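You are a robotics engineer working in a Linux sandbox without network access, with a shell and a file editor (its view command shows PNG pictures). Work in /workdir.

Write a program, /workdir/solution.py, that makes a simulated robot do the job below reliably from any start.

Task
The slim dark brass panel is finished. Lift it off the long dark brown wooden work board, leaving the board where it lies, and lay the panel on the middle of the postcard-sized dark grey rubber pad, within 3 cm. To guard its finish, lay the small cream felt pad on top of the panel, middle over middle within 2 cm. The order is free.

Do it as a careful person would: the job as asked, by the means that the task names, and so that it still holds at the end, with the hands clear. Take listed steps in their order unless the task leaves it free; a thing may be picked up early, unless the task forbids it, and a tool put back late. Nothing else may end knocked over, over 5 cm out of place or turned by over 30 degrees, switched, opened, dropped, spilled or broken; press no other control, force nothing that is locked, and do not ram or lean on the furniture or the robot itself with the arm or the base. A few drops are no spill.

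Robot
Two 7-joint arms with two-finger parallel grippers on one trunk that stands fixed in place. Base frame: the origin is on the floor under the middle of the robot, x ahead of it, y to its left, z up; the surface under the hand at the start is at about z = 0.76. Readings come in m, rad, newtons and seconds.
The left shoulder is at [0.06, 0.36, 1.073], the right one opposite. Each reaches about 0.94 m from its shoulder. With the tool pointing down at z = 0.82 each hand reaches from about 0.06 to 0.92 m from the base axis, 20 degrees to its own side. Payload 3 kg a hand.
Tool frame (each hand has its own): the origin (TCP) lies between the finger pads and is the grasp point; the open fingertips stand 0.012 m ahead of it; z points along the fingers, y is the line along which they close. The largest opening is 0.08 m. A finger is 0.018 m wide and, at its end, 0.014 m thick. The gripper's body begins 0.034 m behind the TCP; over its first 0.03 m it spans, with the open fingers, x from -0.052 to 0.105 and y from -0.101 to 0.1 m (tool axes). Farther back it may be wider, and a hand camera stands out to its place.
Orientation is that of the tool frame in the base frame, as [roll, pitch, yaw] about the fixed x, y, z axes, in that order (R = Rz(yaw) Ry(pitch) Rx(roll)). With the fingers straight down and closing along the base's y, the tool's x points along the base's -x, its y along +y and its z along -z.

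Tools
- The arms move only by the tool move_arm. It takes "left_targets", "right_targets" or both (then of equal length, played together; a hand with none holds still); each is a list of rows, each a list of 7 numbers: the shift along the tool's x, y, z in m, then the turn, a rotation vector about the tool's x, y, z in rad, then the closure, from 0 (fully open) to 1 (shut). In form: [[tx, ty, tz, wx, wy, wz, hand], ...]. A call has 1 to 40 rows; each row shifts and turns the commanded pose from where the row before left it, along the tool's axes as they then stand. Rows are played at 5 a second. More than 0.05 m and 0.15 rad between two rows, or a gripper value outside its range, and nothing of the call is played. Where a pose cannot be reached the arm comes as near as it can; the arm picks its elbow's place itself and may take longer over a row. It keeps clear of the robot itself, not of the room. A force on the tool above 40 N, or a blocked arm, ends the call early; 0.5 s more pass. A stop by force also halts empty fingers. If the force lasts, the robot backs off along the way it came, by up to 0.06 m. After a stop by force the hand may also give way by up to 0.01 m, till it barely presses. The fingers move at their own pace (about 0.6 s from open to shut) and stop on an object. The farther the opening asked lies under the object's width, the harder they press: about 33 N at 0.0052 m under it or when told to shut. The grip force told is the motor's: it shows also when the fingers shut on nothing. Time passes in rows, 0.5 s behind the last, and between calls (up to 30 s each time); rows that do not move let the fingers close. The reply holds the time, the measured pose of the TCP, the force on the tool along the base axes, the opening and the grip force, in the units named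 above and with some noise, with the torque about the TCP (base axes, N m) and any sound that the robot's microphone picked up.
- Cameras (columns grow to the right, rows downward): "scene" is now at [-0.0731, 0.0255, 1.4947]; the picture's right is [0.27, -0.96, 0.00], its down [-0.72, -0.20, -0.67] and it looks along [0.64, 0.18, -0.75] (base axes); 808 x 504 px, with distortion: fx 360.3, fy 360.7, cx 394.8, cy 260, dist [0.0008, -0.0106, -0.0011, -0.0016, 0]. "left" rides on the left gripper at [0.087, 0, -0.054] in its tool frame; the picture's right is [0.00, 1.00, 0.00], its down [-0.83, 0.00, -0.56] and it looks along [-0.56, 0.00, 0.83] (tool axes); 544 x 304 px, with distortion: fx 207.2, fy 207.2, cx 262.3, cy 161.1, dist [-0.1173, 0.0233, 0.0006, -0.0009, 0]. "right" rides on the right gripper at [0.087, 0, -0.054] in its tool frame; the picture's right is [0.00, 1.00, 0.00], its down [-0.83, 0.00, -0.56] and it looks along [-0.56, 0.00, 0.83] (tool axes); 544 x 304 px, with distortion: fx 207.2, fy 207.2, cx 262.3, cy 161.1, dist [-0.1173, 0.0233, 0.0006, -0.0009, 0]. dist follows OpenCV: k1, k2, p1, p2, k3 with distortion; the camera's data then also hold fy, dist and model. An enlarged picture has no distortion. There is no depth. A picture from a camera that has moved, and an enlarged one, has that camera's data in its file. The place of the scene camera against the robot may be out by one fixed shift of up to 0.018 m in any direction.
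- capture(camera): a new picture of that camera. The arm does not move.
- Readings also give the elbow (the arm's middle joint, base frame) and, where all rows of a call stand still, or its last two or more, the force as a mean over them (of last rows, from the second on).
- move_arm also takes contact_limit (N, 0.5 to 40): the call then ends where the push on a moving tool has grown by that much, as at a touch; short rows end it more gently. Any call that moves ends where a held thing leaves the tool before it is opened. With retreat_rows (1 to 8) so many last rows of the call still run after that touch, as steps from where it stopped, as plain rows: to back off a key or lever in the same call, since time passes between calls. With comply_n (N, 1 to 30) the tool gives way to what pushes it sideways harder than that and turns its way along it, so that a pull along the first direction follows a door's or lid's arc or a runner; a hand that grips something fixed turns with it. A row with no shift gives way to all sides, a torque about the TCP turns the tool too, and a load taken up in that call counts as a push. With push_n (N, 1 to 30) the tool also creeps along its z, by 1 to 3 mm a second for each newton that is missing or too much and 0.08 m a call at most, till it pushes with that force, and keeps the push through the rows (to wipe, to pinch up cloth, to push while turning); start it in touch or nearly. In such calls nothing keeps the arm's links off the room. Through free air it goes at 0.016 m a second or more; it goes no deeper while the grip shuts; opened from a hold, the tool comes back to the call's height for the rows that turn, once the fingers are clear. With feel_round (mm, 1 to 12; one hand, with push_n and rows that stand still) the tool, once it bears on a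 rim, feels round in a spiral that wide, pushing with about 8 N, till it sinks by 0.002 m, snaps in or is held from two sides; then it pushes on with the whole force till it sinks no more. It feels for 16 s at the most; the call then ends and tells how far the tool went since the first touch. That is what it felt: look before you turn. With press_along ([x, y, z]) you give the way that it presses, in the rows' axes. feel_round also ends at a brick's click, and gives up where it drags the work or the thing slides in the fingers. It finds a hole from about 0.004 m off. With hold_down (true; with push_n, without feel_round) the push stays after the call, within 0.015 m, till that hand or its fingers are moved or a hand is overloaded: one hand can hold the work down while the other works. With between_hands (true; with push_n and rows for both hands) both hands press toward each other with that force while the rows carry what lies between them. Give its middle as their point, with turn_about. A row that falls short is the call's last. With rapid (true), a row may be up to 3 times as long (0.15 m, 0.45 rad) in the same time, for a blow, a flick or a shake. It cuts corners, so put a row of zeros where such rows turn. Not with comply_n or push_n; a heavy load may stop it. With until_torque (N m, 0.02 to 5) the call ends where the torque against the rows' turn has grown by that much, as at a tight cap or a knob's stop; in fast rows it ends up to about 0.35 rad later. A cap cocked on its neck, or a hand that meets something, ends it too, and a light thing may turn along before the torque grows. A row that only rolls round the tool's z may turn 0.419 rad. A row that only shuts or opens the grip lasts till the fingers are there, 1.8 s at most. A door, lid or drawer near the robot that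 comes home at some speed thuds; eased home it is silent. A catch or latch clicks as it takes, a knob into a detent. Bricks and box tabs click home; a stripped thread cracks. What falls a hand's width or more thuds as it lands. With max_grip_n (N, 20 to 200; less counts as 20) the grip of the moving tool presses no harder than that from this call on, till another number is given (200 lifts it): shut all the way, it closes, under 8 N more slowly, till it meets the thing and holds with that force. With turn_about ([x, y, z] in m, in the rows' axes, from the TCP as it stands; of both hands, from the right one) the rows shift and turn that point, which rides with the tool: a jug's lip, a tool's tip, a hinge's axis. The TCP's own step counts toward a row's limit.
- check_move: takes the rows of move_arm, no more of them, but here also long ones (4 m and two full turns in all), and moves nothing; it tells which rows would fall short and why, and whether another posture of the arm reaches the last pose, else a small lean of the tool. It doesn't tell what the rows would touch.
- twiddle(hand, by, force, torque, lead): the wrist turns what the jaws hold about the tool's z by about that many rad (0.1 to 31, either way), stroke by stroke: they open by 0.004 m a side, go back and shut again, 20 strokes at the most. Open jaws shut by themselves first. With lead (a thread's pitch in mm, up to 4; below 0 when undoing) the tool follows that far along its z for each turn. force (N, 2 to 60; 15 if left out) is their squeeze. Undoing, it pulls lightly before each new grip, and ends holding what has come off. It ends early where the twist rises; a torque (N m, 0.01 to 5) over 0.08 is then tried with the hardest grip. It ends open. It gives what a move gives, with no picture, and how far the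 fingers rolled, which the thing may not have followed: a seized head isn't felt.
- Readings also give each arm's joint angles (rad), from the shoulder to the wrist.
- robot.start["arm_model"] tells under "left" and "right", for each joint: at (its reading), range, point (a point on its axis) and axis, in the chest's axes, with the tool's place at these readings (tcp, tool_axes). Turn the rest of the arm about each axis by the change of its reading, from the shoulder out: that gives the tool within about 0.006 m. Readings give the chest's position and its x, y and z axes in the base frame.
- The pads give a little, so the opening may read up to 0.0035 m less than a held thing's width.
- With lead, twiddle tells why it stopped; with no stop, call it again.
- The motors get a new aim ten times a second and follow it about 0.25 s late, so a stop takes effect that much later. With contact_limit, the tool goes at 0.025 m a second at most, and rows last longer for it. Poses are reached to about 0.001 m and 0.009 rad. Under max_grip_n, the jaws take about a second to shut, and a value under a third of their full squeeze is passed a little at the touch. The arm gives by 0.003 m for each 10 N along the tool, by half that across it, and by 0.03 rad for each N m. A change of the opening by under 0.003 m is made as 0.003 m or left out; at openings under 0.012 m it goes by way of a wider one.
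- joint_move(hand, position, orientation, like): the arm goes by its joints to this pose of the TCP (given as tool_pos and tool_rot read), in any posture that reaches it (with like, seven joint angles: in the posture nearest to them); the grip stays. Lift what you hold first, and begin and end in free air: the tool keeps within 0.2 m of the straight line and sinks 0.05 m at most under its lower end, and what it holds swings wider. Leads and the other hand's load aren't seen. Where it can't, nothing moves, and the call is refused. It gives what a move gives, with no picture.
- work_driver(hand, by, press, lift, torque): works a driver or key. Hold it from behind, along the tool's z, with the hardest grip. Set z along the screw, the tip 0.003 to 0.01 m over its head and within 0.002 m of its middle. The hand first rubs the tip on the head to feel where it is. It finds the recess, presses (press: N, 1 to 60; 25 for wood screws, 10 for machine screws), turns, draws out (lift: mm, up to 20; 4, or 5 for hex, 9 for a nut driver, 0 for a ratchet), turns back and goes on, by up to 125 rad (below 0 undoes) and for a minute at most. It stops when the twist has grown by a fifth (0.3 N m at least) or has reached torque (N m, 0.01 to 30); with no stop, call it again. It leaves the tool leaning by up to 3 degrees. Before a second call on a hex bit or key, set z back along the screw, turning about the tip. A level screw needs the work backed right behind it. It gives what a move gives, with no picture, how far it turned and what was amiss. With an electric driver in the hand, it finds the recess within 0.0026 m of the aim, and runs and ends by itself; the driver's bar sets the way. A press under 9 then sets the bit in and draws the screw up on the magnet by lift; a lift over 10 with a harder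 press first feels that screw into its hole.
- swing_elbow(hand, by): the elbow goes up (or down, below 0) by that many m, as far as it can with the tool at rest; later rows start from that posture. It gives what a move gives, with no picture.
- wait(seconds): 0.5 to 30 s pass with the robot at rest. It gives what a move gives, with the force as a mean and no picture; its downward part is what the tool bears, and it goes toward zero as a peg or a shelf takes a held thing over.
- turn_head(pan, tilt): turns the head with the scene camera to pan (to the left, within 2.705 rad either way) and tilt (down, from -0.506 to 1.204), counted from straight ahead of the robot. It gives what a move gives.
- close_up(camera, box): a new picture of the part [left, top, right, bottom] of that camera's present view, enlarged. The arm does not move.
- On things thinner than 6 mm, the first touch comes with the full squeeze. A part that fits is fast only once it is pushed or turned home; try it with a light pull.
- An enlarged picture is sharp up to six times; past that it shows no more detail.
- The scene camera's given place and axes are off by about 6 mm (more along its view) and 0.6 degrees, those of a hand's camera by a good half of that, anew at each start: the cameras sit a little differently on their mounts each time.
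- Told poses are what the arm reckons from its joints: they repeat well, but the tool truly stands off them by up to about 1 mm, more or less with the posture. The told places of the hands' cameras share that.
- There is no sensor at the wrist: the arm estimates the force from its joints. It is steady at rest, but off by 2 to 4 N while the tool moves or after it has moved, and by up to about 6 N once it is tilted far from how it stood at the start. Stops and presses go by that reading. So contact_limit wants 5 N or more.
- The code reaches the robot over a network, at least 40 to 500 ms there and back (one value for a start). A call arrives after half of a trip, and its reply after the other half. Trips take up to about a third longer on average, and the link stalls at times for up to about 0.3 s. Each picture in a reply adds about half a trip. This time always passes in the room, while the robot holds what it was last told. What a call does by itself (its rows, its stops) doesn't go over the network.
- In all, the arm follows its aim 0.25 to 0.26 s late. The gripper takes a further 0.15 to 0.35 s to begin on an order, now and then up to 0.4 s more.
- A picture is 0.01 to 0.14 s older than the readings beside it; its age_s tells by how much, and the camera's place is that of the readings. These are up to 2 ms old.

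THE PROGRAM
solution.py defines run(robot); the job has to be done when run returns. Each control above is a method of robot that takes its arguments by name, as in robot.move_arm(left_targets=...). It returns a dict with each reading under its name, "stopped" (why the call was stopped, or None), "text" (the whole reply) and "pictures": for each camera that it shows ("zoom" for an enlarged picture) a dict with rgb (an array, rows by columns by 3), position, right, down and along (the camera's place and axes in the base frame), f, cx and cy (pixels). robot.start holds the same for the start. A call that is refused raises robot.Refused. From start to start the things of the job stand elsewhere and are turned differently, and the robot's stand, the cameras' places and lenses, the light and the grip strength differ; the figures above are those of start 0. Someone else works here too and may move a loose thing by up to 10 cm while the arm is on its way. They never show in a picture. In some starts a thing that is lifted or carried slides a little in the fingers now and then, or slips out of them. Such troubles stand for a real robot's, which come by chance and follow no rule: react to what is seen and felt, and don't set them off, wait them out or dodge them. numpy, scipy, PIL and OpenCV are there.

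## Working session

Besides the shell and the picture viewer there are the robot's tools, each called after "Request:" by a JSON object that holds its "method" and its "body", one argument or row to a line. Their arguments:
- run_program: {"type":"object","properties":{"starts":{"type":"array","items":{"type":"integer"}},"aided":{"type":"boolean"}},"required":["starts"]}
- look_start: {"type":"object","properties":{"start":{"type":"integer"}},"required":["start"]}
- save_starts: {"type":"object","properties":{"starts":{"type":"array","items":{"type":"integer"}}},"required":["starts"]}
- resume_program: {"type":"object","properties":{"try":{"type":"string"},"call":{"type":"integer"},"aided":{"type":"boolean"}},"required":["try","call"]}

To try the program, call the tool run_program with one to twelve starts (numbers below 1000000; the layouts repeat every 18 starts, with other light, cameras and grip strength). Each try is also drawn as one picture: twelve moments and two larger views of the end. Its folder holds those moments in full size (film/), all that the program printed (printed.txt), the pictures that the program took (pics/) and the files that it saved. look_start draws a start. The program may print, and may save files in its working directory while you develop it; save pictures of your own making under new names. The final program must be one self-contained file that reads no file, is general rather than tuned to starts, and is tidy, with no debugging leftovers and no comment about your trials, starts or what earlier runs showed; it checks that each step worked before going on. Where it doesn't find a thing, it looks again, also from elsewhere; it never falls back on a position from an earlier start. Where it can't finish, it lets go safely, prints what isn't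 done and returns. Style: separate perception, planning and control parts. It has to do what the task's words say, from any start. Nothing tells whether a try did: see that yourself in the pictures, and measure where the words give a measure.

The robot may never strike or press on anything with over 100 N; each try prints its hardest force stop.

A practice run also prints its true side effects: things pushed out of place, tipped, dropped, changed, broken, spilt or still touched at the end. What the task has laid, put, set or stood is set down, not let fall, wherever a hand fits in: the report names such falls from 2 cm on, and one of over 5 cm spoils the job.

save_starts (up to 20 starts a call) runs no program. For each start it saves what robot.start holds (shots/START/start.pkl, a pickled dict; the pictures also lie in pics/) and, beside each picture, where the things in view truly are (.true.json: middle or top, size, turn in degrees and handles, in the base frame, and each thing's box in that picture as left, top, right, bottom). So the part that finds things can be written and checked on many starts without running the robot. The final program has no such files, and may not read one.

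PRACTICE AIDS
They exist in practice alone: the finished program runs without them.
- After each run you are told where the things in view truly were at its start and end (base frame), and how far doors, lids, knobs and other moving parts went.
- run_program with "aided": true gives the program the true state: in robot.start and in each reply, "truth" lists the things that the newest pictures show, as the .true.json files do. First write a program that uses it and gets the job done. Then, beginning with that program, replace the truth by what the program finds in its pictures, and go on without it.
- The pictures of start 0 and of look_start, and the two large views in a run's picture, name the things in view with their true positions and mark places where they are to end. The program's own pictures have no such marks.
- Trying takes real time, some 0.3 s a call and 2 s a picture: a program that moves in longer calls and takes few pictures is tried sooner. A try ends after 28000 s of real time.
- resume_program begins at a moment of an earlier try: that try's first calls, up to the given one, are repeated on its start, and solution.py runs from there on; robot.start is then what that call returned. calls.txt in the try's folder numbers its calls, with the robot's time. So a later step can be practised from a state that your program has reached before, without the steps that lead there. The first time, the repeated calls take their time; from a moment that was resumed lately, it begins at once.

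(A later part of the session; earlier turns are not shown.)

Request:
{"method": "run_program", "body": {
  "starts": [26,33,34],
  "aided": true
}}

```text
start 26: the program ran to its end; ended at 425 s after 191 calls; force stops 0; side effects: none; picture: runs/014_start26/film.png
truly, at the start (base frame, m): brass control plate middle [0.58, -0.191, 0.768], turned -90.0 degrees; parts pad middle [0.574, 0.279, 0.761], turned 149.0 degrees; felt pad middle [0.697, -0.245, 0.762], turned -90.0 degrees; rosewood blank middle [0.58, -0.191, 0.763], turned -90.0 degrees; guitar pick middle [0.781, 0.358, 0.761], turned 60.0 degrees; buffing cloth middle [0.853, 0.128, 0.763], its own corners [[0.746, 0.225, 0.763], [0.754, 0.028, 0.763], [0.953, 0.035, 0.763], [0.945, 0.232, 0.763]], 100% lying open; guitar pick middle [0.809, 0.428, 0.761], turned 10.0 degrees; sanding block middle [0.82, -0.321, 0.773], turned -20.0 degrees; cross screwdriver middle [0.8, -0.51, 0.775], turned -82.0 degrees; guitar pick middle [0.783, 0.484, 0.761], turned -40.0 degrees; flat screwdriver middle [0.855, -0.51, 0.775], turned -86.0 degrees; guitar jack plug middle [0.88, 0.478, 0.767], turned 177.0 degrees; guitar pick middle [0.798, 0.541, 0.761], turned -90.0 degrees
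truly, at the end (base frame, m): brass control plate middle [0.577, 0.277, 0.764], turned -31.0 degrees; parts pad middle [0.574, 0.279, 0.761], turned 149.0 degrees; felt pad middle [0.577, 0.278, 0.767], turned -25.0 degrees; guitar pick middle [0.781, 0.358, 0.761], turned 60.0 degrees; guitar pick middle [0.809, 0.428, 0.761], turned 10.0 degrees; guitar pick middle [0.783, 0.484, 0.761], turned -40.0 degrees; buffing cloth middle [0.853, 0.128, 0.763], its own corners [[0.746, 0.225, 0.763], [0.754, 0.028, 0.763], [0.953, 0.035, 0.763], [0.945, 0.232, 0.763]], 100% lying open; guitar pick middle [0.798, 0.541, 0.761], turned -90.0 degrees; guitar jack plug middle [0.88, 0.478, 0.767], turned 177.0 degrees
SCENARIO panel_on_felt
staged at 66.8
MOVE ['brass panel', 'rubber pad']
   STOP 114.0 stopped in row 9 (right hand): the held thing left the tool; the commanded pose is now the measured one
Looking again: the thing has slipped out of the fingers.
MOVE ['brass panel', 'rubber pad']
   STOP 178.9 stopped in row 7 (left hand): the held thing left the tool; the commanded pose is now the measured one
Looking again: the thing has slipped out of the fingers.
MOVE ['brass panel', 'rubber pad']
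   STOP 219.5 stopped in row 3 (left hand): the held thing left the tool; the commanded pose is now the measured one
Looking again: the thing has slipped out of the fingers.
MOVE ['brass panel', 'rubber pad']
MOVE ['felt pad', 'brass panel']
MOVE ['felt pad', 'brass panel']
   STOP 314.8 stopped in row 5 (right hand): the held thing left the tool; the commanded pose is now the measured one
Looking again: the thing has slipped out of the fingers.
MOVE ['felt pad', 'brass panel']
MOVE ['felt pad', 'brass panel']
MOVE ['felt pad', 'brass panel']
MOVE None
Done: the panel lies on the middle of the rubber pad.
Done: the felt pad lies on the middle of the panel.
RESULT panel-pad [ 3. -2.  3.] felt-panel [0. 1. 3.]
t 424.7 looks 55 rises [1.0, 0.2, 0.0, 0.0, 0.0, 0.0, 0.1, 0.0]

start 33: the program ran to its end; ended at 302 s after 157 calls; force stops 1, the hardest at 40 N; side effects: none; picture: runs/014_start33/film.png
truly, at the start (base frame, m): brass control plate middle [0.583, -0.1, 0.768], turned -90.0 degrees; parts pad middle [0.509, 0.173, 0.761], turned 13.0 degrees; felt pad middle [0.653, 0.026, 0.762], turned -90.0 degrees; rosewood blank middle [0.583, -0.1, 0.763], turned -90.0 degrees; sanding block middle [0.823, -0.23, 0.773], turned -20.0 degrees; cross screwdriver middle [0.75, -0.46, 0.775], turned -82.0 degrees; flat screwdriver middle [0.805, -0.46, 0.775], turned -86.0 degrees; buffing cloth middle [0.803, 0.178, 0.763], its own corners [[0.696, 0.274, 0.763], [0.704, 0.077, 0.763], [0.903, 0.085, 0.763], [0.895, 0.282, 0.763]], 100% lying open; guitar pick middle [0.731, 0.408, 0.761], turned 60.0 degrees; brass slide middle [0.98, -0.23, 0.79], turned -90.0 degrees; guitar pick middle [0.76, 0.478, 0.761], turned 10.0 degrees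; pliers middle [0.888, -0.48, 0.768], turned 85.0 degrees; buffing compound bar middle [0.975, -0.41, 0.771], turned -96.0 degrees; guitar pick middle [0.733, 0.534, 0.761], turned -40.0 degrees; guitar jack plug middle [0.83, 0.528, 0.767], turned 177.0 degrees; guitar lead middle [0.996, 0.286, 0.812]
truly, at the end (base frame, m): brass control plate middle [0.513, 0.169, 0.764], turned 14.0 degrees; parts pad middle [0.51, 0.168, 0.761], turned 14.0 degrees; felt pad middle [0.506, 0.171, 0.767], turned 14.0 degrees; rosewood blank middle [0.584, -0.1, 0.763], turned -90.0 degrees; buffing cloth middle [0.803, 0.178, 0.763], its own corners [[0.696, 0.274, 0.763], [0.704, 0.077, 0.763], [0.903, 0.085, 0.763], [0.895, 0.282, 0.763]], 100% lying open; guitar pick middle [0.731, 0.408, 0.761], turned 60.0 degrees; guitar pick middle [0.76, 0.478, 0.761], turned 10.0 degrees
SCENARIO no_surface
staged at 0
MOVE ['brass panel', 'rubber pad']
   STOP 48.4 stopped in row 2 (left hand): the held thing left the tool; the commanded pose is now the measured one
Looking again: the thing has slipped out of the fingers.
MOVE ['brass panel', 'rubber pad']
   STOP 89.9 stopped in row 11 (left hand): the held thing left the tool; the commanded pose is now the measured one
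Looking again: the thing has slipped out of the fingers.
MOVE ['brass panel', 'rubber pad']
Looking again: staged failure.
MOVE ['brass panel', 'rubber pad']
   STOP 165.6 stopped in row 21 (left hand): the force on the tool passed its limit at 40 N (the readings are from after the
   STOP 176.2 stopped in row 4 (left hand): the held thing left the tool; the commanded pose is now the measured one
Looking again: the thing has slipped out of the fingers.
MOVE ['brass panel', 'rubber pad']
Looking again: staged failure.
MOVE ['brass panel', 'rubber pad']
MOVE ['felt pad', 'brass panel']
MOVE None
Done: the panel lies on the middle of the rubber pad.
Done: the felt pad lies on the middle of the panel.
RESULT panel-pad [3. 1. 3.] felt-panel [-7.  2.  3.]
t 301.7 looks 46 rises [0.2, 0.2, 0.1, 0.0, -0.1, 0.2, 0.0]

start 34: the program ran to its end; ended at 286 s after 132 calls; force stops 0; side effects: none; picture: runs/014_start34/film.png
truly, at the start (base frame, m): brass control plate middle [0.53, -0.09, 0.768], turned -90.0 degrees; parts pad middle [0.467, 0.161, 0.761], turned 59.0 degrees; felt pad middle [0.636, -0.072, 0.762], turned -90.0 degrees; rosewood blank middle [0.53, -0.09, 0.763], turned -90.0 degrees; buffing cloth middle [0.803, 0.128, 0.763], its own corners [[0.696, 0.224, 0.763], [0.704, 0.027, 0.763], [0.903, 0.035, 0.763], [0.895, 0.232, 0.763]], 100% lying open; sanding block middle [0.77, -0.22, 0.773], turned -20.0 degrees; guitar pick middle [0.731, 0.358, 0.761], turned 60.0 degrees; cross screwdriver middle [0.75, -0.51, 0.775], turned -82.0 degrees; guitar pick middle [0.759, 0.428, 0.761], turned 10.0 degrees; flat screwdriver middle [0.805, -0.51, 0.775], turned -86.0 degrees; guitar pick middle [0.733, 0.484, 0.761], turned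 -40.0 degrees; guitar lead middle [0.996, 0.236, 0.812]; guitar jack plug middle [0.83, 0.478, 0.767], turned 177.0 degrees; guitar pick middle [0.748, 0.541, 0.761], turned -90.0 degrees
truly, at the end (base frame, m): brass control plate middle [0.466, 0.157, 0.764], turned -121.0 degrees; parts pad middle [0.467, 0.161, 0.761], turned 59.0 degrees; felt pad middle [0.471, 0.159, 0.767], turned -119.0 degrees; rosewood blank middle [0.53, -0.09, 0.763], turned -90.0 degrees; guitar pick middle [0.731, 0.358, 0.761], turned 60.0 degrees; buffing cloth middle [0.803, 0.128, 0.763], its own corners [[0.696, 0.224, 0.763], [0.704, 0.027, 0.763], [0.903, 0.035, 0.763], [0.895, 0.232, 0.763]], 100% lying open; guitar pick middle [0.759, 0.428, 0.761], turned 10.0 degrees
SCENARIO moved
staged at 0
MOVE ['brass panel', 'rubber pad']
shove brass panel pick [ 0.09 -0.01]
shove rubber pad goal [ 0.09 -0.  ]
   STOP 53.9 stopped in row 6 (left hand): the held thing left the tool; the commanded pose is now the measured one
Looking again: the thing has slipped out of the fingers.
MOVE ['brass panel', 'rubber pad']
   STOP 88.2 stopped in row 7 (left hand): the held thing left the tool; the commanded pose is now the measured one
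Looking again: the thing has slipped out of the fingers.
MOVE ['brass panel', 'rubber pad']
   STOP 122.7 stopped in row 4 (left hand): the held thing left the tool; the commanded pose is now the measured one
Looking again: the thing has slipped out of the fingers.
MOVE ['brass panel', 'rubber pad']
Looking again: the fingers did not get the brass panel.
MOVE ['brass panel', 'rubber pad']
DRAG brass panel [ 0.052 -0.03 ]
MOVE ['brass panel', 'rubber pad']
MOVE ['felt pad', 'brass panel']
shove felt pad pick [-0.02  0.09]
shove brass panel goal [ 0.09 -0.01]
MOVE None
Done: the panel lies on the middle of the rubber pad.
Done: the felt pad lies on the middle of the panel.
RESULT panel-pad [-1. -4.  3.] felt-panel [5. 2. 3.]
t 285.2 looks 39 rises [0.0, 0.4, 0.0, 0.4, 0.1, 0.0]
```

```bash
cd /workdir; ls; cat dev/build.sh; wc -l dev/p*.py; grep -n "1e-5" dev/p3_plan.py
```

```text
dev
my
pics
runs
shots
solution.py
start0
#!/bin/bash
# build.sh [final|dbg|quiet] [extra.py]
cd /workdir/dev
cat p1_head.py p2_perc.py p3_plan.py p4_ctrl.py p5_job.py > ../solution.py
if [ "$1" = dbg ]; then echo "VERBOSE=True" >> ../solution.py; cat dbg.py $2 >> ../solution.py; fi
if [ "$1" = quiet ]; then echo "VERBOSE=False" >> ../solution.py; cat dbg.py $2 >> ../solution.py; fi
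python3 -c "import ast;ast.parse(open('/workdir/solution.py').read())" && wc -l ../solution.py
  105 dev/p1_head.py
  256 dev/p2_perc.py
  147 dev/p3_plan.py
  205 dev/p4_ctrl.py
  221 dev/p5_job.py
  934 total
14:    return PANEL if known[FELT].covered > known[PANEL].covered + 1e-5 else FELT
```

```bash
cd /workdir; cat dev/p1_head.py dev/p2_perc.py
```

```text
"""Lay the brass panel on the middle of the rubber pad and the felt pad on the panel.

Perception  finds the four flat things as outlines of known size in any picture.
Planning    chooses the next move, the hand, the grasp and free places on the bench.
Control     moves the arms, feels for surfaces and grips.
Job         ties them together: look, move one thing, look again, until all is in place.

Lengths are in metres and angles in radians, in the base frame.
"""
from contextlib import suppress
from copy import copy
from dataclasses import dataclass, replace

import cv2
import numpy as np
from scipy.optimize import minimize
from scipy.spatial.transform import Rotation

BENCH_Z = 0.76
WORK_ZONE = np.array([[0.26, -0.55], [0.88, 0.72]])  # lowest and highest x, y
FINGERTIP = 0.012  # from the TCP to the fingers' ends
FINGER_WIDTH = 0.018
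FINGER_THICKNESS = 0.014
FULL_OPENING = 0.08


@dataclass(frozen=True)
class Kind:
    name: str
    length: float
    width: float
    thickness: float
    corner: float  # radius of the corners


PAD = Kind("rubber pad", 0.160, 0.092, 0.0025, 0.004)
BOARD = Kind("work board", 0.200, 0.054, 0.007, 0.001)
PANEL = Kind("brass panel", 0.084, 0.028, 0.003, 0.009)
FELT = Kind("felt pad", 0.062, 0.037, 0.004, 0.002)
KINDS = (PAD, BOARD, PANEL, FELT)  # what carries comes before what lies on it
MAY_COVER = {PAD: (PANEL, FELT), BOARD: (PANEL, FELT), PANEL: (FELT,), FELT: (PANEL,)}


def heading(yaw):
    return np.array([np.cos(yaw), np.sin(yaw)])


def turned(vector, yaw):
    """A vector, or an array of them, turned about the vertical."""
    return np.asarray(vector) @ np.array([heading(yaw), heading(yaw + np.pi / 2)])


def wrapped(angle, period=2 * np.pi):
    return (angle + period / 2) % period - period / 2


def distance(a, b):
    return float(np.linalg.norm(np.asarray(a)[:2] - np.asarray(b)[:2]))


def grid(low, high, step):
    """Points [x, y] that cover a box, indexed by x and then by y."""
    axes = [np.arange(low[i], high[i] + step / 2, step) for i in (0, 1)]
    return np.dstack(np.meshgrid(*axes, indexing="ij"))


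def box_corners(xs, ys, zs):
    return np.array([[x, y, z] for x in xs for y in ys for z in zs])


@dataclass(frozen=True, eq=False)
class Thing:
    """Where a thing lies; yaw is the direction of its length."""

    kind: Kind
    xy: np.ndarray
    yaw: float
    base: float = 0.0  # height of its underside over the bench
    covered: float = 0.0  # area of it that lies under another thing

    @property
    def top(self):
        return self.base + self.kind.thickness

    def outside(self, points):
        """Signed distance of points from the outline, below zero within it."""
        kind = self.kind
        half = np.array([kind.length, kind.width]) / 2 - kind.corner
        beyond = np.abs(turned(points - self.xy, -self.yaw)) - half
        return (np.linalg.norm(np.maximum(beyond, 0), axis=-1)
                + np.minimum(beyond.max(axis=-1), 0) - kind.corner)

    def points(self, step=0.003):
        half = np.array([self.kind.length, self.kind.width]) / 2
        return self.xy + turned(grid(-half, half, step).reshape(-1, 2), self.yaw)

    def gap_to(self, other):
        return float(other.outside(self.points()).min())


def height_under(points, things):
    """Height over the bench of the highest of these things under any of the points."""
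    return max((t.top for t in things if np.any(t.outside(points) < 0)), default=0.0)


# ---------------------------------------------------------------- perception

BENCH = "bench"
WOOD_RED, WOOD_YELLOW = 0.485, 0.73  # the bench top's tones under neutral light
RIM = 0.012  # width of the band round a thing that must not have its colour
MAY_MOVE = 0.12  # a thing is looked for this far round its last place
MAP_STEP = 0.005


def above(values, limit, softness):
    """A soft 'values > limit', from 0 to 1."""
    return np.clip(0.5 + (values - limit) / (2 * softness), 0, 1)


def below(values, limit, softness):
    return 1 - above(values, limit, softness)


def between(values, low, high, softness):
    return above(values, low, softness) * below(values, high, softness)


def tones(rgb):
    """Redness, yellowness and lightness as log ratios, freed of exposure and colour cast.

    The wooden bench top fills much of every picture and serves as the reference; its
    more vivid part is used, which is free of glare.
    """
    log = np.log(cv2.GaussianBlur(rgb.astype(np.float32), (0, 0), 1.0) + 6)
    red, yellow, light = log[..., 0] - log[..., 1], log[..., 1] - log[..., 2], log[..., 1]
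    wood = (red > 0.15) & (red < 0.8) & (yellow > 0.2) & (yellow < 2.4 * red)
    if wood.mean() < 0.02:
        return red, yellow, light - np.median(light)
    vividness = red + 0.5 * yellow + 0.3 * light
    wood &= vividness >= np.percentile(vividness[wood], 65)
    extra_red = np.median(red[wood]) - WOOD_RED
    extra_yellow = np.median(yellow[wood]) - WOOD_YELLOW
    return (red - 1.15 * extra_red + 0.3 * extra_yellow, yellow - 0.5 * extra_red,
            light - np.median(light[wood]))


def colour_maps(rgb, felt_in_shade=False):
    """For each kind, and for the bare bench, how well each pixel fits its colour."""
    red, yellow, light = tones(rgb)
    olive = above(yellow - 1.3 * red, 0.28, 0.08)
    return {
        PAD: (between(red, -0.17, 0.15, 0.04) * between(yellow, -0.1, 0.3, 0.06)
              * below(light, -0.08, 0.08)),
        BOARD: (above(red, 0.14, 0.03) * below(yellow + 0.8 * red, 0.76, 0.08)
                * below(yellow - red, 0.12, 0.05) * below(light, -0.15, 0.07)),
        PANEL: olive * between(red, -0.07, 0.38, 0.03) * below(light, 0.28, 0.08),
        FELT: (between(red, -0.05, 0.25, 0.04) * between(yellow, 0.19, 0.52, 0.04)
               * above(yellow - red, 0.1, 0.04) * above(light, 0.1 if felt_in_shade else 0.36, 0.08)),
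        BENCH: above(red, 0.16, 0.04) * above(light + 0.8 * red, -0.06, 0.08) * (1 - olive),
    }


class View:
    """One picture, read as a map of level planes near the bench top."""

    def __init__(self, picture, shift=(0.0, 0.0)):
        """shift corrects the camera's told place."""
        self.picture = picture
        self.eye = np.array(picture["position"]) + [*shift, 0.0]
        self.colours = colour_maps(picture["rgb"])
        self.clear = np.ones(picture["rgb"].shape[:2], np.float32)

    def allowing_shade(self):
        """The same view with darker tones counted as felt."""
        view = copy(self)
        view.colours = colour_maps(self.picture["rgb"], felt_in_shade=True)
        return view

    def hide(self, corners):
        """Marks what lies behind a convex body as out of sight."""
        outline = np.stack(self.project(corners), axis=-1).astype(np.int32)
        cv2.fillConvexPoly(self.clear, cv2.convexHull(outline), 0.0)

    def project(self, points):
        """Pixel columns and rows of points; far off the picture for those it cannot show."""
        picture = self.picture
        rays = points - self.eye
        depth = np.maximum(rays @ picture["along"], 1e-3)
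        x, y = rays @ picture["right"] / depth, rays @ picture["down"] / depth
        reach = np.maximum(np.hypot(x, y) / 2.2, 1.0)  # the lens model holds only this far out
        x, y = x / reach, y / reach
        k1, k2, p1, p2, k3 = picture.get("dist", np.zeros(5))
        r2 = x * x + y * y
        radial = 1 + r2 * (k1 + r2 * (k2 + r2 * k3))
        column = x * radial + 2 * p1 * x * y + p2 * (r2 + 2 * x * x)
        row = y * radial + 2 * p2 * x * y + p1 * (r2 + 2 * y * y)
        return (picture["cx"] + picture["f"] * column * reach,
                picture["cy"] + picture.get("fy", picture["f"]) * row * reach)

    def box_round(self, zone):
        """The part [left, top, right, bottom] of the picture that shows a zone of the bench."""
        pixels = np.stack(self.project(box_corners(*zone.T, [BENCH_Z])), axis=-1)
        pixels = np.clip(pixels, 0, np.array(self.clear.shape[::-1]) - 1).astype(int)
        return [*pixels.min(axis=0).tolist(), *pixels.max(axis=0).tolist()]

    def sample(self, images, points, height):
        """The images' values at a grid of points this high over the bench."""
        level = np.full(points.shape[:2], BENCH_Z + height)
        columns, rows = (a.astype(np.float32) for a in self.project(np.dstack([points, level])))
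        return [cv2.remap(image, columns, rows, cv2.INTER_LINEAR) for image in images]

    def cover_for(self, kind):
        """How well each pixel fits what may lie on a thing of this kind."""
        return sum(self.colours[other] for other in MAY_COVER[kind])

    def evidence(self, kind, points, height):
        """Per point: has the kind's colour, speaks against the kind, is in sight."""
        covers = cv2.dilate(self.cover_for(kind), np.ones((5, 5), np.uint8))  # with blurred edges
        own, cover, clear = self.sample([self.colours[kind], covers, self.clear], points, height)
        return own * clear, np.maximum(1 - own - cover, 0) * clear, clear

    def ground_for(self, kind):
        """How well each pixel fits what may lie round a thing of this kind."""
        return np.minimum(sum(self.colours[k] for k in self.colours if k != kind), 1)

    def moved_to(self, xy, height, new_height):
        """Where the line of sight through a point meets another level."""
        drop = self.eye[2] - BENCH_Z
        return self.eye[:2] + (xy - self.eye[:2]) * (drop - new_height) / (drop - height)


def candidates(view, kind, zone, height, count=3):
    """The best rough fits of a kind's outline to its colour within a zone."""
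    step = min(kind.width / 9, 0.005)
    size = np.ceil((np.hypot(kind.length, kind.width) / 2 + RIM) / step) * step
    points = grid(zone[0] - size, zone[1] + size, step)
    own, against, _ = view.evidence(kind, points, height)
    patch = grid([-size, -size], [size, size], step)
    yaws = np.linspace(0, np.pi, 24, endpoint=False)
    scores = []
    for yaw in yaws:
        outside = Thing(kind, np.zeros(2), yaw).outside(patch)
        body = (outside < 0).astype(np.float32)
        rim = ((outside > step) & (outside < RIM + step)).astype(np.float32)
        scores.append(cv2.matchTemplate(own - against, body / body.sum(), cv2.TM_CCORR)
                      - 2 * cv2.matchTemplate(own, rim / rim.sum(), cv2.TM_CCORR))
    best, turn = np.max(scores, axis=0), np.argmax(scores, axis=0)
    middle = len(patch) // 2
    centres = points[middle:middle + best.shape[0], middle:middle + best.shape[1]]
    for _ in range(count):
        peak = np.unravel_index(np.argmax(best), best.shape)
        if best[peak] < 0.04:
            return
        yield centres[peak], yaws[turn[peak]]
        best[np.linalg.norm(centres - centres[peak], axis=-1) < kind.length / 2] = -1


def fitted(view, guess, in_sight):
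    """The outline near a guess that fits best, or None if the picture does not bear it out.

    At least the share in_sight of the thing must be in the camera's sight.
    """
    kind = guess.kind
    step = min(kind.width / 28, 0.002)
    size = kind.length / 2 + 0.035
    blur = max(kind.width / 18, 0.0025)  # of the outline
    points = grid(guess.xy - size, guess.xy + size, step)
    maps = [*view.evidence(kind, points, guess.top),
            *view.sample([view.cover_for(kind), view.ground_for(kind) * view.clear], points, guess.top)]
    near = guess.outside(points) < 0.03
    points, own, against, clear, cover, ground = (m[near] for m in (points, *maps))

    def posed(change):
        return replace(guess, xy=guess.xy + change[:2], yaw=guess.yaw + change[2] / size)

    def agreement(thing):
        return below(thing.outside(points), 0.0, blur) @ (own - against) * step ** 2

    start = np.vstack([np.zeros(3), 0.003 * np.eye(3)])
    thing = posed(minimize(lambda change: -agreement(posed(change)), start[0],
                           method="Nelder-Mead",
                           options={"initial_simplex": start, "xatol": 1e-4, "fatol": 1.0}).x)
    outside = thing.outside(points)
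    body, rim = outside < -0.001, (outside > 0.004) & (outside < RIM)
    filled = own[body].sum() / max((own + against)[body].sum(), 1.0)
    spilt = own[rim].sum() / max(clear[rim].sum(), 1.0)
    on_bench = ground[rim].sum() / max(clear[rim].sum(), 1.0)
    nudged = (replace(thing, xy=thing.xy + 3.3 * blur * heading(thing.yaw + i * np.pi / 2))
              for i in range(4))
    pinned = agreement(thing) - max(map(agreement, nudged)) > 0.001 * kind.width
    if (filled < 0.6 or spilt > 0.24 or on_bench < 0.45 or not pinned
            or own[body].mean() < 0.08 or clear[body].mean() < in_sight):
        return None
    return replace(thing, covered=float(cover[outside < -0.002].sum() * step ** 2))


def find(view, kind, zone, known, in_sight):
    """A thing of this kind within a zone, resting on the bench or on what is known there."""
    carriers = [known[k] for k in KINDS[:KINDS.index(kind)] if k in known and kind in MAY_COVER[k]]
    height = known[kind].top if kind in known else kind.thickness
    for xy, yaw in candidates(view, kind, zone, height):
        base = height_under(xy, carriers)
        xy = view.moved_to(xy, height, base + kind.thickness)
        thing = fitted(view, Thing(kind, xy, yaw, base), in_sight)
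        if thing is not None:
            return thing
    return None


def zone_around(xy, radius):
    return np.clip([np.asarray(xy)[:2] - radius, np.asarray(xy)[:2] + radius], *WORK_ZONE)


def sightings(view, kinds, known, centre, radius):
    """The things of these kinds that a view shows near a place.

    A known thing may be half hidden or in shade; a new one has to show itself plainly.
    """
    seen = {}
    for kind in kinds:
        world, thing = {**known, **seen}, None
        if kind not in known:
            thing = find(view, kind, zone_around(centre, radius), world, 0.85)
        elif distance(known[kind].xy, centre) < radius:
            zone = zone_around(known[kind].xy, MAY_MOVE)
            thing = (find(view, kind, zone, world, 0.5)
                     or find(view.allowing_shade(), kind, zone, world, 0.5))
        if thing is not None:
            seen[kind] = thing
    return seen


def finger_bodies(gap):
    """The two fingers as convex bodies in the tool frame, a little oversize."""
    inner = gap / 2 - 0.002
    tip = box_corners((-0.012, 0.012), (inner, inner + 0.02), (-0.012, 0.015))
    root = box_corners((-0.014, 0.016), (inner + 0.004, inner + 0.036), (-0.045,))
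    finger = np.vstack([tip, root])
    return [finger, finger * [1, -1, 1]]


def bench_room(view):
    """A map of the work zone: the distance to the nearest spot that is not bare bench."""
    bare, = view.sample([cv2.blur(view.colours[BENCH], (5, 5))], grid(*WORK_ZONE, MAP_STEP), 0.0)
    bare = np.pad((bare > 0.4).astype(np.uint8), 1)
    return cv2.distanceTransform(bare, cv2.DIST_L2, 5)[1:-1, 1:-1] * MAP_STEP


def camera_error(first, first_yaw, second, second_yaw):
    """A hand camera's offset in the hand's own axes, or None if it cannot be told.

    first and second are the things seen with the hand turned two ways. The offset turns
    with the hand, while the things stay where they are.
    """
    turning = (turned(np.eye(2), first_yaw) - turned(np.eye(2), second_yaw)).T
    errors = [np.linalg.solve(turning, first[kind].xy - second[kind].xy)
              for kind in (PAD, PANEL, FELT) if kind in first and kind in second]
    errors = [error for error in errors if np.linalg.norm(error) < 0.013]
    return np.median(errors, axis=0) if errors else None
```

```bash
cd /workdir; cat dev/p3_plan.py dev/p4_ctrl.py
```

```text
# ------------------------------------------------------------------ planning

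REACH = 0.78  # from a shoulder, on the level, with the fingers pointing down
PANEL_MARGIN = 0.018  # well within the 3 cm that the task allows
FELT_MARGIN = 0.011  # well within its 2 cm
FELT_MARGIN_ACROSS = 0.008  # further out, the felt would tip off the slim panel
LEAST_BITE = 0.0015  # of a thing's edge that the fingers need for a hold


def uppermost(known):
    """Which of panel and felt lies on the other; None if they are not seen to overlap."""
    if FELT not in known or known[FELT].gap_to(known[PANEL]) > -0.002:
        return None
    return PANEL if known[FELT].covered > known[PANEL].covered + 1e-5 else FELT


def panel_in_place(known):
    return distance(known[PANEL].xy, known[PAD].xy) <= PANEL_MARGIN and uppermost(known) != PANEL


def felt_in_place(known):
    if uppermost(known) != FELT:
        return False
    along, across = turned(known[FELT].xy - known[PANEL].xy, -known[PANEL].yaw)
    return np.hypot(along, across) <= FELT_MARGIN and abs(across) <= FELT_MARGIN_ACROSS


def next_move(known, laid):
    """The kind to move and the kind to lay it on (None: aside); None when all is done.

    laid holds the kinds that the hand has set down on their goals; one that merely fell
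    there is laid again.
    """
    if PANEL in laid and panel_in_place(known):
        return None if FELT in laid and felt_in_place(known) else (FELT, PANEL)
    panel_goal = Thing(PANEL, known[PAD].xy, known[PAD].yaw)
    felt_in_way = FELT in known and known[FELT].gap_to(panel_goal) < 0.01
    upper = uppermost(known)
    if felt_in_way or upper == FELT:
        return upper or FELT, None
    return PANEL, PAD


def choose_hand(shoulders, source, goal):
    """The side that is to lift a thing, and whether it also reaches the goal."""
    def stretch(side):
        return max(distance(shoulders[side], source), distance(shoulders[side], goal))

    side = min(shoulders, key=stretch)
    if stretch(side) <= REACH:
        return side, True
    return min(shoulders, key=lambda side: distance(shoulders[side], source)), False


def room_at(points, bench, others):
    """Distance from points to the nearest thing, clutter or edge of the bench."""
    cells = np.rint((points - WORK_ZONE[0]) / MAP_STEP).astype(int)
    cells = np.clip(cells, 0, np.array(bench.shape) - 1)
    return np.min([bench[cells[..., 0], cells[..., 1]], *(t.outside(points) for t in others)], axis=0)


def free_place(bench, others, shoulders, near):
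    """A roomy place on the bare bench that both hands reach, close to a given point."""
    points = grid(*WORK_ZONE, 0.01).reshape(-1, 2)
    for shoulder in shoulders.values():
        points = points[np.linalg.norm(points - shoulder, axis=1) < REACH - 0.05]
    score = (np.minimum(room_at(points, bench, others), 0.1)
             - 0.08 * np.linalg.norm(points - near, axis=1))
    return points[np.argmax(score)]


@dataclass(frozen=True, eq=False)
class Grasp:
    """A pinch from above; the fingers close at right angles to yaw."""

    xy: np.ndarray
    yaw: float
    span: float  # the thing's size between the fingers
    opening: float
    landing: float  # height over the bench at which the open fingers touch down
    level: float  # height over the bench at which they can close freely
    bite: float  # how much of the thing's edge they then take

    def resembles(self, other):
        return (distance(self.xy, other.xy) < 0.005
                and abs(wrapped(self.yaw - other.yaw, np.pi)) < 0.2)


def grasp_at(thing, others, turn, shift, play):
    """The pinch at a shift from the thing's middle, with this play beside each finger."""
    kind = thing.kind
    span = kind.length if turn else kind.width
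    yaw = thing.yaw + turn
    xy = thing.xy + shift * heading(yaw)

    def height(inner, outer, margin):
        half = FINGER_WIDTH / 2 + margin
        strip = grid([-half, inner], [half, outer + margin], 0.002).reshape(-1, 2)
        return height_under(xy + turned(np.vstack([strip, -strip]), yaw), others)

    inner = span / 2 + play
    level = height(span / 2 - 0.002, inner + FINGER_THICKNESS, 0.002)
    bite = min(height(0.0, span / 2 - 0.004, 0.0) + kind.thickness - level, kind.thickness)
    return Grasp(xy, yaw, span, 2 * inner, height(inner, inner + FINGER_THICKNESS, 0.0), level, bite)


def plan_grasp(thing, others, failed=()):
    """The pinch that takes most of the thing's edge, near its middle if the room allows."""
    kind = thing.kind
    options = []
    for turn, span, side in ((0.0, kind.width, kind.length), (np.pi / 2, kind.length, kind.width)):
        for shift in np.arange(-4, 5) * 0.007:
            for play in (0.007, 0.004):
                if abs(shift) > side / 2 - kind.corner - 0.004 or span + 2 * play > FULL_OPENING:
                    continue
                grasp = grasp_at(thing, others, turn, shift, play)
                cost = (-10 * grasp.bite + 0.2 * abs(shift) - play + 0.003 * turn
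                        + 0.004 * sum(map(grasp.resembles, failed)))
                options.append((cost, grasp))
    return min(options, key=lambda option: option[0])[1]


def hemmed_in(grasp, failed):
    """Whether the fingers cannot get at a thing, by the plan or by trial."""
    return grasp.bite < LEAST_BITE or sum(distance(grasp.xy, other.xy) < 0.02 for other in failed) > 2


def plan_slide(thing, others, bench):
    """The shortest shift along the bench that brings a hemmed-in thing into the open."""
    def crowding(at):
        points = at.points(0.005)
        return sum(np.maximum(0.025 - t.outside(points), 0).mean() for t in others)

    shifts = [length * heading(yaw) for length in (0.03, 0.045, 0.06)
              for yaw in np.arange(12) * np.pi / 6]

    def cost(shift):
        on_the_way = [crowding(replace(thing, xy=thing.xy + share * shift)) for share in (0.3, 0.6, 1)]
        off_bench = max(0.04 - room_at(thing.xy + shift, bench, []), 0)
        return np.mean(on_the_way) + on_the_way[-1] + 0.02 * np.linalg.norm(shift) + 0.1 * off_bench

    return min(shifts, key=cost)


def vantage(goal, yaw):
    """Where a loaded hand sees the near end of its goal, clear of the load."""
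    return goal.xy + (0.068 - goal.kind.length / 2) * heading(yaw)


# ------------------------------------------------------------------- control

CARRY = 0.03  # heights of the fingertips over the bench
LAST_LOOK = 0.04
LOOK = 0.085
SEARCH = 0.12
OVERVIEW = 0.19
PARKED = 0.28
PARK_XY = np.array([0.35, 0.62])  # of the left hand; the right one mirrors it
TOUCH_FORCE = 6.0
GRIP_FORCE = {PANEL: 200.0, FELT: 25.0}  # 200 leaves the grip its full squeeze
FINGER_CLEARANCE = 0.0005  # between the fingertips and the surface that they close over
MOST_ROWS = 40
STILL = [0.0] * 6


class Setback(Exception):
    """A step did not work out; the job looks again and plans anew."""


def pointing_down(yaw):
    return Rotation.from_euler("xyz", [np.pi, 0.0, np.pi + yaw])


class Arm:
    """One arm with its fingers pointing down; at yaw 0 its camera is on the robot's side."""

    def __init__(self, robot, side):
        self.robot, self.side = robot, side
        self.sign = 1 if side == "left" else -1
        self.reading = robot.start
        self.shoulder = np.add(robot.start["chest position"],
                               robot.start["arm_model"][side]["point"][0])[:2]
        self.opening = FULL_OPENING
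        self.held = None  # the grasp with which it carries a thing
        self.camera_error = None

    def read(self, name):
        return np.array(self.reading[f"{self.side}_{name}"])

    @property
    def xy(self):
        return self.read("tool_pos")[:2]

    @property
    def height(self):
        return self.read("tool_pos")[2] - FINGERTIP - BENCH_Z

    @property
    def yaw(self):
        easy = self.easy_yaw(self.xy)
        return easy + wrapped(self.read("tool_rot")[2] - np.pi - easy)

    @property
    def rotation(self):
        return Rotation.from_euler("xyz", self.read("tool_rot"))

    @property
    def holding(self):
        return self.held is not None and -0.007 < self.read("finger_gap") - self.held.span < 0.004

    def reaches(self, xy):
        return distance(xy, self.shoulder) <= REACH + 0.015

    def easy_yaw(self, xy):
        """The yaw at which the wrist has room to turn both ways."""
        return np.arctan2(*(xy - self.shoulder)[::-1]) - 0.6 * self.sign

    def yaw_along(self, axis, xy):
        """The yaw along an axis that suits the wrist at xy and needs the least turn."""
        easy = self.easy_yaw(xy)
        yaws = easy + wrapped(axis - easy, np.pi) + np.array([0, -np.pi, np.pi])
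        return min(yaws[np.abs(yaws - easy) < 1.9], key=lambda yaw: abs(yaw - self.yaw))

    def send(self, rows, **options):
        """Plays rows of shifts and turns; tells whether something stopped them."""
        closure = 1 - self.opening / FULL_OPENING
        rows = [[*map(float, row), float(closure)] for row in rows]
        for first in range(0, len(rows), MOST_ROWS):
            targets = {f"{self.side}_targets": rows[first:first + MOST_ROWS]}
            self.reading = self.robot.move_arm(**targets, **options)
            if self.held is not None and not self.holding:
                raise Setback("the thing has slipped out of the fingers")
            if self.reading["stopped"]:
                return True
        return False

    def follow(self, legs, **options):
        """Goes straight to each (xy, height, yaw, length of a row) in turn."""
        pose = np.array([*self.xy, self.height, self.yaw])
        rotation, rows = self.rotation, []
        for xy, height, yaw, stride in legs:
            change = np.array([*xy, height, yaw]) - pose
            count = int(np.ceil(max(np.linalg.norm(change[:3]) / stride, abs(change[3]) / 0.13)))
            for _ in range(count):
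                pose = pose + change / count
                attitude = pointing_down(pose[3])
                rows.append([*rotation.inv().apply(change[:3] / count),
                             *(rotation.inv() * attitude).as_rotvec()])
                rotation = attitude
        return self.send(rows, **options)

    def travel(self, xy, height, yaw):
        """Goes to a pose through free air: up first, then across, down last."""
        stride = 0.04 if self.held is None else 0.025
        cruise = min(max(self.height, height), OVERVIEW)
        stopped = self.follow([(self.xy, max(self.height, cruise), self.yaw, stride / 2),
                               (xy, max(height, cruise), yaw, stride), (xy, height, yaw, stride / 2)])
        if stopped or np.hypot(distance(self.xy, xy), self.height - height) > 0.008:
            raise Setback(f"the {self.side} hand did not get where it was sent")

    def rise(self, height):
        if self.height < height - 0.003:
            self.travel(self.xy, height, self.yaw)

    def park(self):
        xy = PARK_XY * [1, self.sign]
        if distance(self.xy, xy) > 0.02:
            self.travel(xy, PARKED, 0.0)

    def touch_down(self, xy, expected):
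        """Lowers the hand till it feels a surface, creeping over the last part of the way."""
        for _ in range(3):
            start, yaw = self.height, self.yaw
            if not self.follow([(xy, min(start, expected + 0.009), yaw, 0.004),
                                (xy, -0.006, yaw, 0.001)], contact_limit=TOUCH_FORCE):
                break
            if self.height < expected + 0.002 or self.height > start - 0.001:
                return  # a touch that came early has to come twice
        raise Setback("no surface was felt")

    def ease_up(self, by):
        self.send([[0, 0, -by, 0, 0, 0]])

    def work_fingers(self, opening, arrived, **options):
        """Moves the fingers close over a surface, a little higher each time that they scrape."""
        self.opening = opening
        for _ in range(4):
            if self.send([STILL] * 2, **options):
                self.ease_up(FINGER_CLEARANCE)
            elif arrived():
                return
        raise Setback("the fingers are stuck")

    def open_to(self, opening):
        self.work_fingers(opening, lambda: self.read("finger_gap") > opening - 0.003)

    def shut(self, force):
        self.work_fingers(0.0, lambda: self.read("finger_force") > 6, max_grip_n=force)

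    def pick(self, grasp, kind):
        """Takes the thing under the open hand by its edges and lifts it."""
        self.touch_down(grasp.xy, grasp.landing)
        self.ease_up(grasp.level - grasp.landing + FINGER_CLEARANCE)
        self.shut(GRIP_FORCE[kind])
        if self.read("finger_gap") > grasp.span + 0.004:  # something wider lies under it
            self.open_to(grasp.opening)
            self.ease_up(FELT.thickness)
            self.shut(GRIP_FORCE[kind])
        self.held = grasp
        if not self.holding:
            raise Setback(f"the fingers did not get the {kind.name}")
        self.rise(CARRY)

    def lay(self, xy, expected):
        """Sets the held thing down, and lets go of it only when it is borne."""
        self.touch_down(xy, expected)
        grasp, self.held = self.held, None
        self.open_to(grasp.opening)
        self.rise(LOOK)

    def drag(self, thing, shift):
        """Draws a thing along the bench with the shut fingers resting lightly on it."""
        self.opening = 0.0
        self.travel(thing.xy, CARRY, self.yaw)
        self.touch_down(thing.xy, thing.top)
        step = [*self.rotation.inv().apply([*shift, 0.0]) / 15, 0, 0, 0]
        self.send([STILL] * 4 + [step] * 15, push_n=TOUCH_FORCE)
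        self.rise(LOOK)

    def withdraw(self):
        """Puts back whatever is in the fingers and lifts the empty hand."""
        grasp = self.held
        with suppress(Setback):
            if self.holding:
                self.travel(grasp.xy, CARRY, self.yaw_along(grasp.yaw, grasp.xy))
        with suppress(Setback):
            if self.holding:
                self.touch_down(self.xy, grasp.landing)
        self.held = None
        gap = self.read("finger_gap")
        if self.opening < gap - 0.004:
            self.open_to(min(gap + 0.014, FULL_OPENING))
        self.rise(OVERVIEW)

    def view(self):
        """What the hand's camera shows beside the fingers."""
        picture = self.robot.capture(camera=self.side)["pictures"][self.side]
        error = np.zeros(2) if self.camera_error is None else self.camera_error
        view = View(picture, -turned(error, self.yaw))
        for body in finger_bodies(self.read("finger_gap")):
            view.hide(self.read("tool_pos") + self.rotation.apply(body))
        return view
```

```bash
cd /workdir; cat dev/p5_job.py
```

```text
# ----------------------------------------------------------------------- job

NEEDED = (PAD, FELT, PANEL)
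ROUNDS = 45


class Lost(Exception):
    """A thing is nowhere to be found."""


class Job:
    def __init__(self, robot):
        self.robot = robot
        self.arms = {side: Arm(robot, side) for side in ("left", "right")}
        self.shoulders = {side: arm.shoulder for side, arm in self.arms.items()}
        self.arm = self.arms["left"]  # the one at work; the other stays parked
        self.known = {}  # things as a hand's camera saw them last
        self.hints = {kind: [] for kind in NEEDED}  # where to look for those that are not known
        self.bench = None
        self.laid = set()
        self.failed = []  # grasps that came up empty

    def use(self, side):
        if self.arm.side != side:
            self.arm.park()
            self.arm = self.arms[side]
        return self.arm

    def others(self, kind):
        return [thing for thing in self.known.values() if thing.kind != kind]

    def look(self, kinds=KINDS, centre=None, radius=0.17):
        """Notes the things that the working hand's camera shows, and returns them."""
        centre = self.arm.xy if centre is None else centre
        seen = sightings(self.arm.view(), kinds, self.known, centre, radius)
        self.known.update(seen)
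        return seen

    def look_at(self, *kinds):
        seen = self.look()
        for kind in kinds:
            if kind not in seen:
                raise Setback(f"the {kind.name} is not where it should be")
        return seen

    def forget(self):
        """Keeps no more of what was seen than a hint; what was in the hand lies near it."""
        for kind in NEEDED:
            if kind in self.known:
                self.hints[kind] = [self.known[kind].xy]
            elif not self.hints[kind]:
                self.hints[kind] = [self.arm.xy]
        self.known = {}

    def survey(self):
        """Takes hints and a map of the bare bench from the head camera, with the arms aside."""
        for arm in self.arms.values():
            arm.park()
        self.robot.turn_head(pan=0.1, tilt=0.85)
        whole = View(self.robot.capture(camera="scene")["pictures"]["scene"])
        self.bench = bench_room(whole)
        self.hints = {kind: [] for kind in NEEDED}
        for y in (-0.2, 0.35):
            zone = zone_around([WORK_ZONE[:, 0].mean(), y], 0.37)
            zoom = View(self.robot.close_up(camera="scene", box=whole.box_round(zone))["pictures"]["zoom"])
            for kind in NEEDED:
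                thing = find(zoom, kind, zone, {}, 0.85) or find(whole, kind, zone, {}, 0.85)
                if thing is not None:
                    self.hints[kind].append(thing.xy)

    def viewpoints(self, kind):
        """Places with a height and a turn of the hand: round the hints, fresh hints, the whole bench."""
        for fresh in (False, True):
            if fresh:
                self.survey()
            for xy in self.hints[kind]:
                yield from ((xy, OVERVIEW, 0.0), (xy, SEARCH, 1.9), (xy, SEARCH, -1.9))
        for height, turn in ((OVERVIEW, 0.0), (SEARCH, 1.2)):
            for xy in grid([0.45, -0.4], [0.7, 0.6], 0.25).swapaxes(0, 1).reshape(-1, 2):
                yield xy, height, turn

    def inspect(self, kind, xy, height, turn):
        """Whether a hand's camera, brought over a place, shows the thing near it."""
        nearest, _ = choose_hand(self.shoulders, xy, xy)
        arm = self.arm if distance(xy, self.arm.shoulder) < REACH - 0.05 else self.use(nearest)
        yaw = arm.easy_yaw(xy) + turn * arm.sign
        arm.opening = FULL_OPENING
        with suppress(Setback):
            arm.travel(xy - height / 3 * heading(yaw), height, yaw)
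        return kind in self.look(centre=xy, radius=0.2)

    def locate(self, kind):
        """Searches till a thing is seen, and seen again from closer by."""
        for viewpoint in self.viewpoints(kind):
            if self.inspect(kind, *viewpoint) and self.inspect(kind, self.known[kind].xy, LOOK, 0.0):
                return
            self.known.pop(kind, None)
        raise Lost(f"the {kind.name} is nowhere to be seen")

    def hover(self, kind, height, turn=0.0):
        """Holds the open hand over the best grasp of a thing, or turned from it."""
        arm, grasp = self.arm, plan_grasp(self.known[kind], self.others(kind), self.failed)
        if not arm.reaches(grasp.xy):
            raise Setback(f"the {kind.name} is out of this hand's reach")
        arm.opening = grasp.opening
        arm.travel(grasp.xy, height, arm.yaw_along(grasp.yaw + turn, grasp.xy))
        return grasp

    def calibrate(self, kind):
        """Finds how far the hand's camera is off by looking at a thing from two sides."""
        looks = []
        self.arm.camera_error = None
        for turn in (np.pi / 2, 0.0):
            self.hover(kind, LOOK, turn)
            looks += [self.look_at(kind), self.arm.yaw]
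        self.arm.camera_error = camera_error(*looks)

    def approach(self, kind):
        """Comes down over a thing, following it if it is moved, and returns the grasp."""
        self.calibrate(kind)
        for _ in range(5):
            before = self.known[kind]
            self.hover(kind, LAST_LOOK)
            if distance(self.look_at(kind)[kind].xy, before.xy) < 0.008:
                return self.hover(kind, LAST_LOOK)
        raise Setback(f"the {kind.name} does not lie still")

    def sight(self, goal, turn):
        """Carries the load to its goal and finds that again, turning the camera round if need be."""
        arm = self.arm
        for _ in range(3):
            before = self.known[goal]
            yaw = arm.yaw_along(before.yaw - turn, before.xy)
            place = vantage(before, yaw)
            for view_yaw in (yaw, *(arm.easy_yaw(place) + np.array([-2.0, 0.0, 2.0]))):
                arm.travel(place, CARRY, view_yaw)
                if self.look([goal]):
                    break
            if not arm.reaches(self.known[goal].xy):
                raise Setback(f"the {goal.name} is out of this hand's reach")
            if distance(self.known[goal].xy, before.xy) < 0.015:
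                break
        return self.known[goal]

    def set_down(self, place, turn, offset):
        """Lays the load at a place; turn and offset tell how it was taken."""
        arm = self.arm
        yaw = arm.yaw_along(place.yaw - turn, place.xy)
        xy = place.xy - turned(offset, yaw)
        arm.travel(xy, CARRY, yaw)
        arm.lay(xy, place.base)
        self.known[place.kind] = place

    def transfer(self, kind, goal):
        """Moves a thing onto its goal; with none, or none in reach, onto the bare bench."""
        source = self.known[kind].xy
        target = self.known[goal or kind].xy
        side, in_reach = choose_hand(self.shoulders, source, target)
        arm = self.use(side)
        grasp = self.approach(kind)
        self.laid.discard(kind)
        if hemmed_in(grasp, self.failed):
            self.failed = []
            arm.drag(self.known[kind], plan_slide(self.known[kind], self.others(kind), self.bench))
            self.look_at(kind)
            return
        self.failed.append(grasp)
        thing, self.hints[kind] = self.known.pop(kind), []
        turn, offset = wrapped(thing.yaw - arm.yaw, np.pi), turned(thing.xy - arm.xy, -arm.yaw)
        arm.pick(grasp, kind)
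        self.failed = []
        if goal is not None and in_reach:
            carrier = self.sight(goal, turn)
            self.set_down(Thing(kind, carrier.xy, carrier.yaw, carrier.top), turn, offset)
            self.laid.add(kind)
            self.look_at(kind, goal, PAD)
        else:
            xy = free_place(self.bench, self.others(kind), self.shoulders, (source + target) / 2)
            self.set_down(Thing(kind, xy, thing.yaw), turn, offset)
            self.look_at(kind)

    def work(self):
        """Looks, moves a thing and looks again, till all is seen in place or the rounds are up."""
        for _ in range(ROUNDS):
            try:
                for kind in (PAD, PANEL):
                        self.locate(kind)
                move = next_move(self.known, self.laid)
                if move is None:
                    return
                if move[0] in self.known:
                    self.transfer(*move)
                else:
                    self.locate(move[0])
            except (Setback, self.robot.Refused) as trouble:
                print(f"Looking again: {trouble}.")
                self.stand_clear()
                self.forget()

    def stand_clear(self):
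        with suppress(Setback, self.robot.Refused):
            self.arm.withdraw()

    def report(self):
        seen = PAD in self.known and PANEL in self.known
        for in_place, text in ((panel_in_place, "the panel lies on the middle of the rubber pad"),
                               (felt_in_place, "the felt pad lies on the middle of the panel")):
            print(f"Done: {text}." if seen and in_place(self.known) else f"Not done or not seen: {text}.")


def run(robot):
    job = Job(robot)
    try:
        job.work()
    except Lost as trouble:
        print(f"Giving up: {trouble}.")
    job.stand_clear()
    job.report()
```

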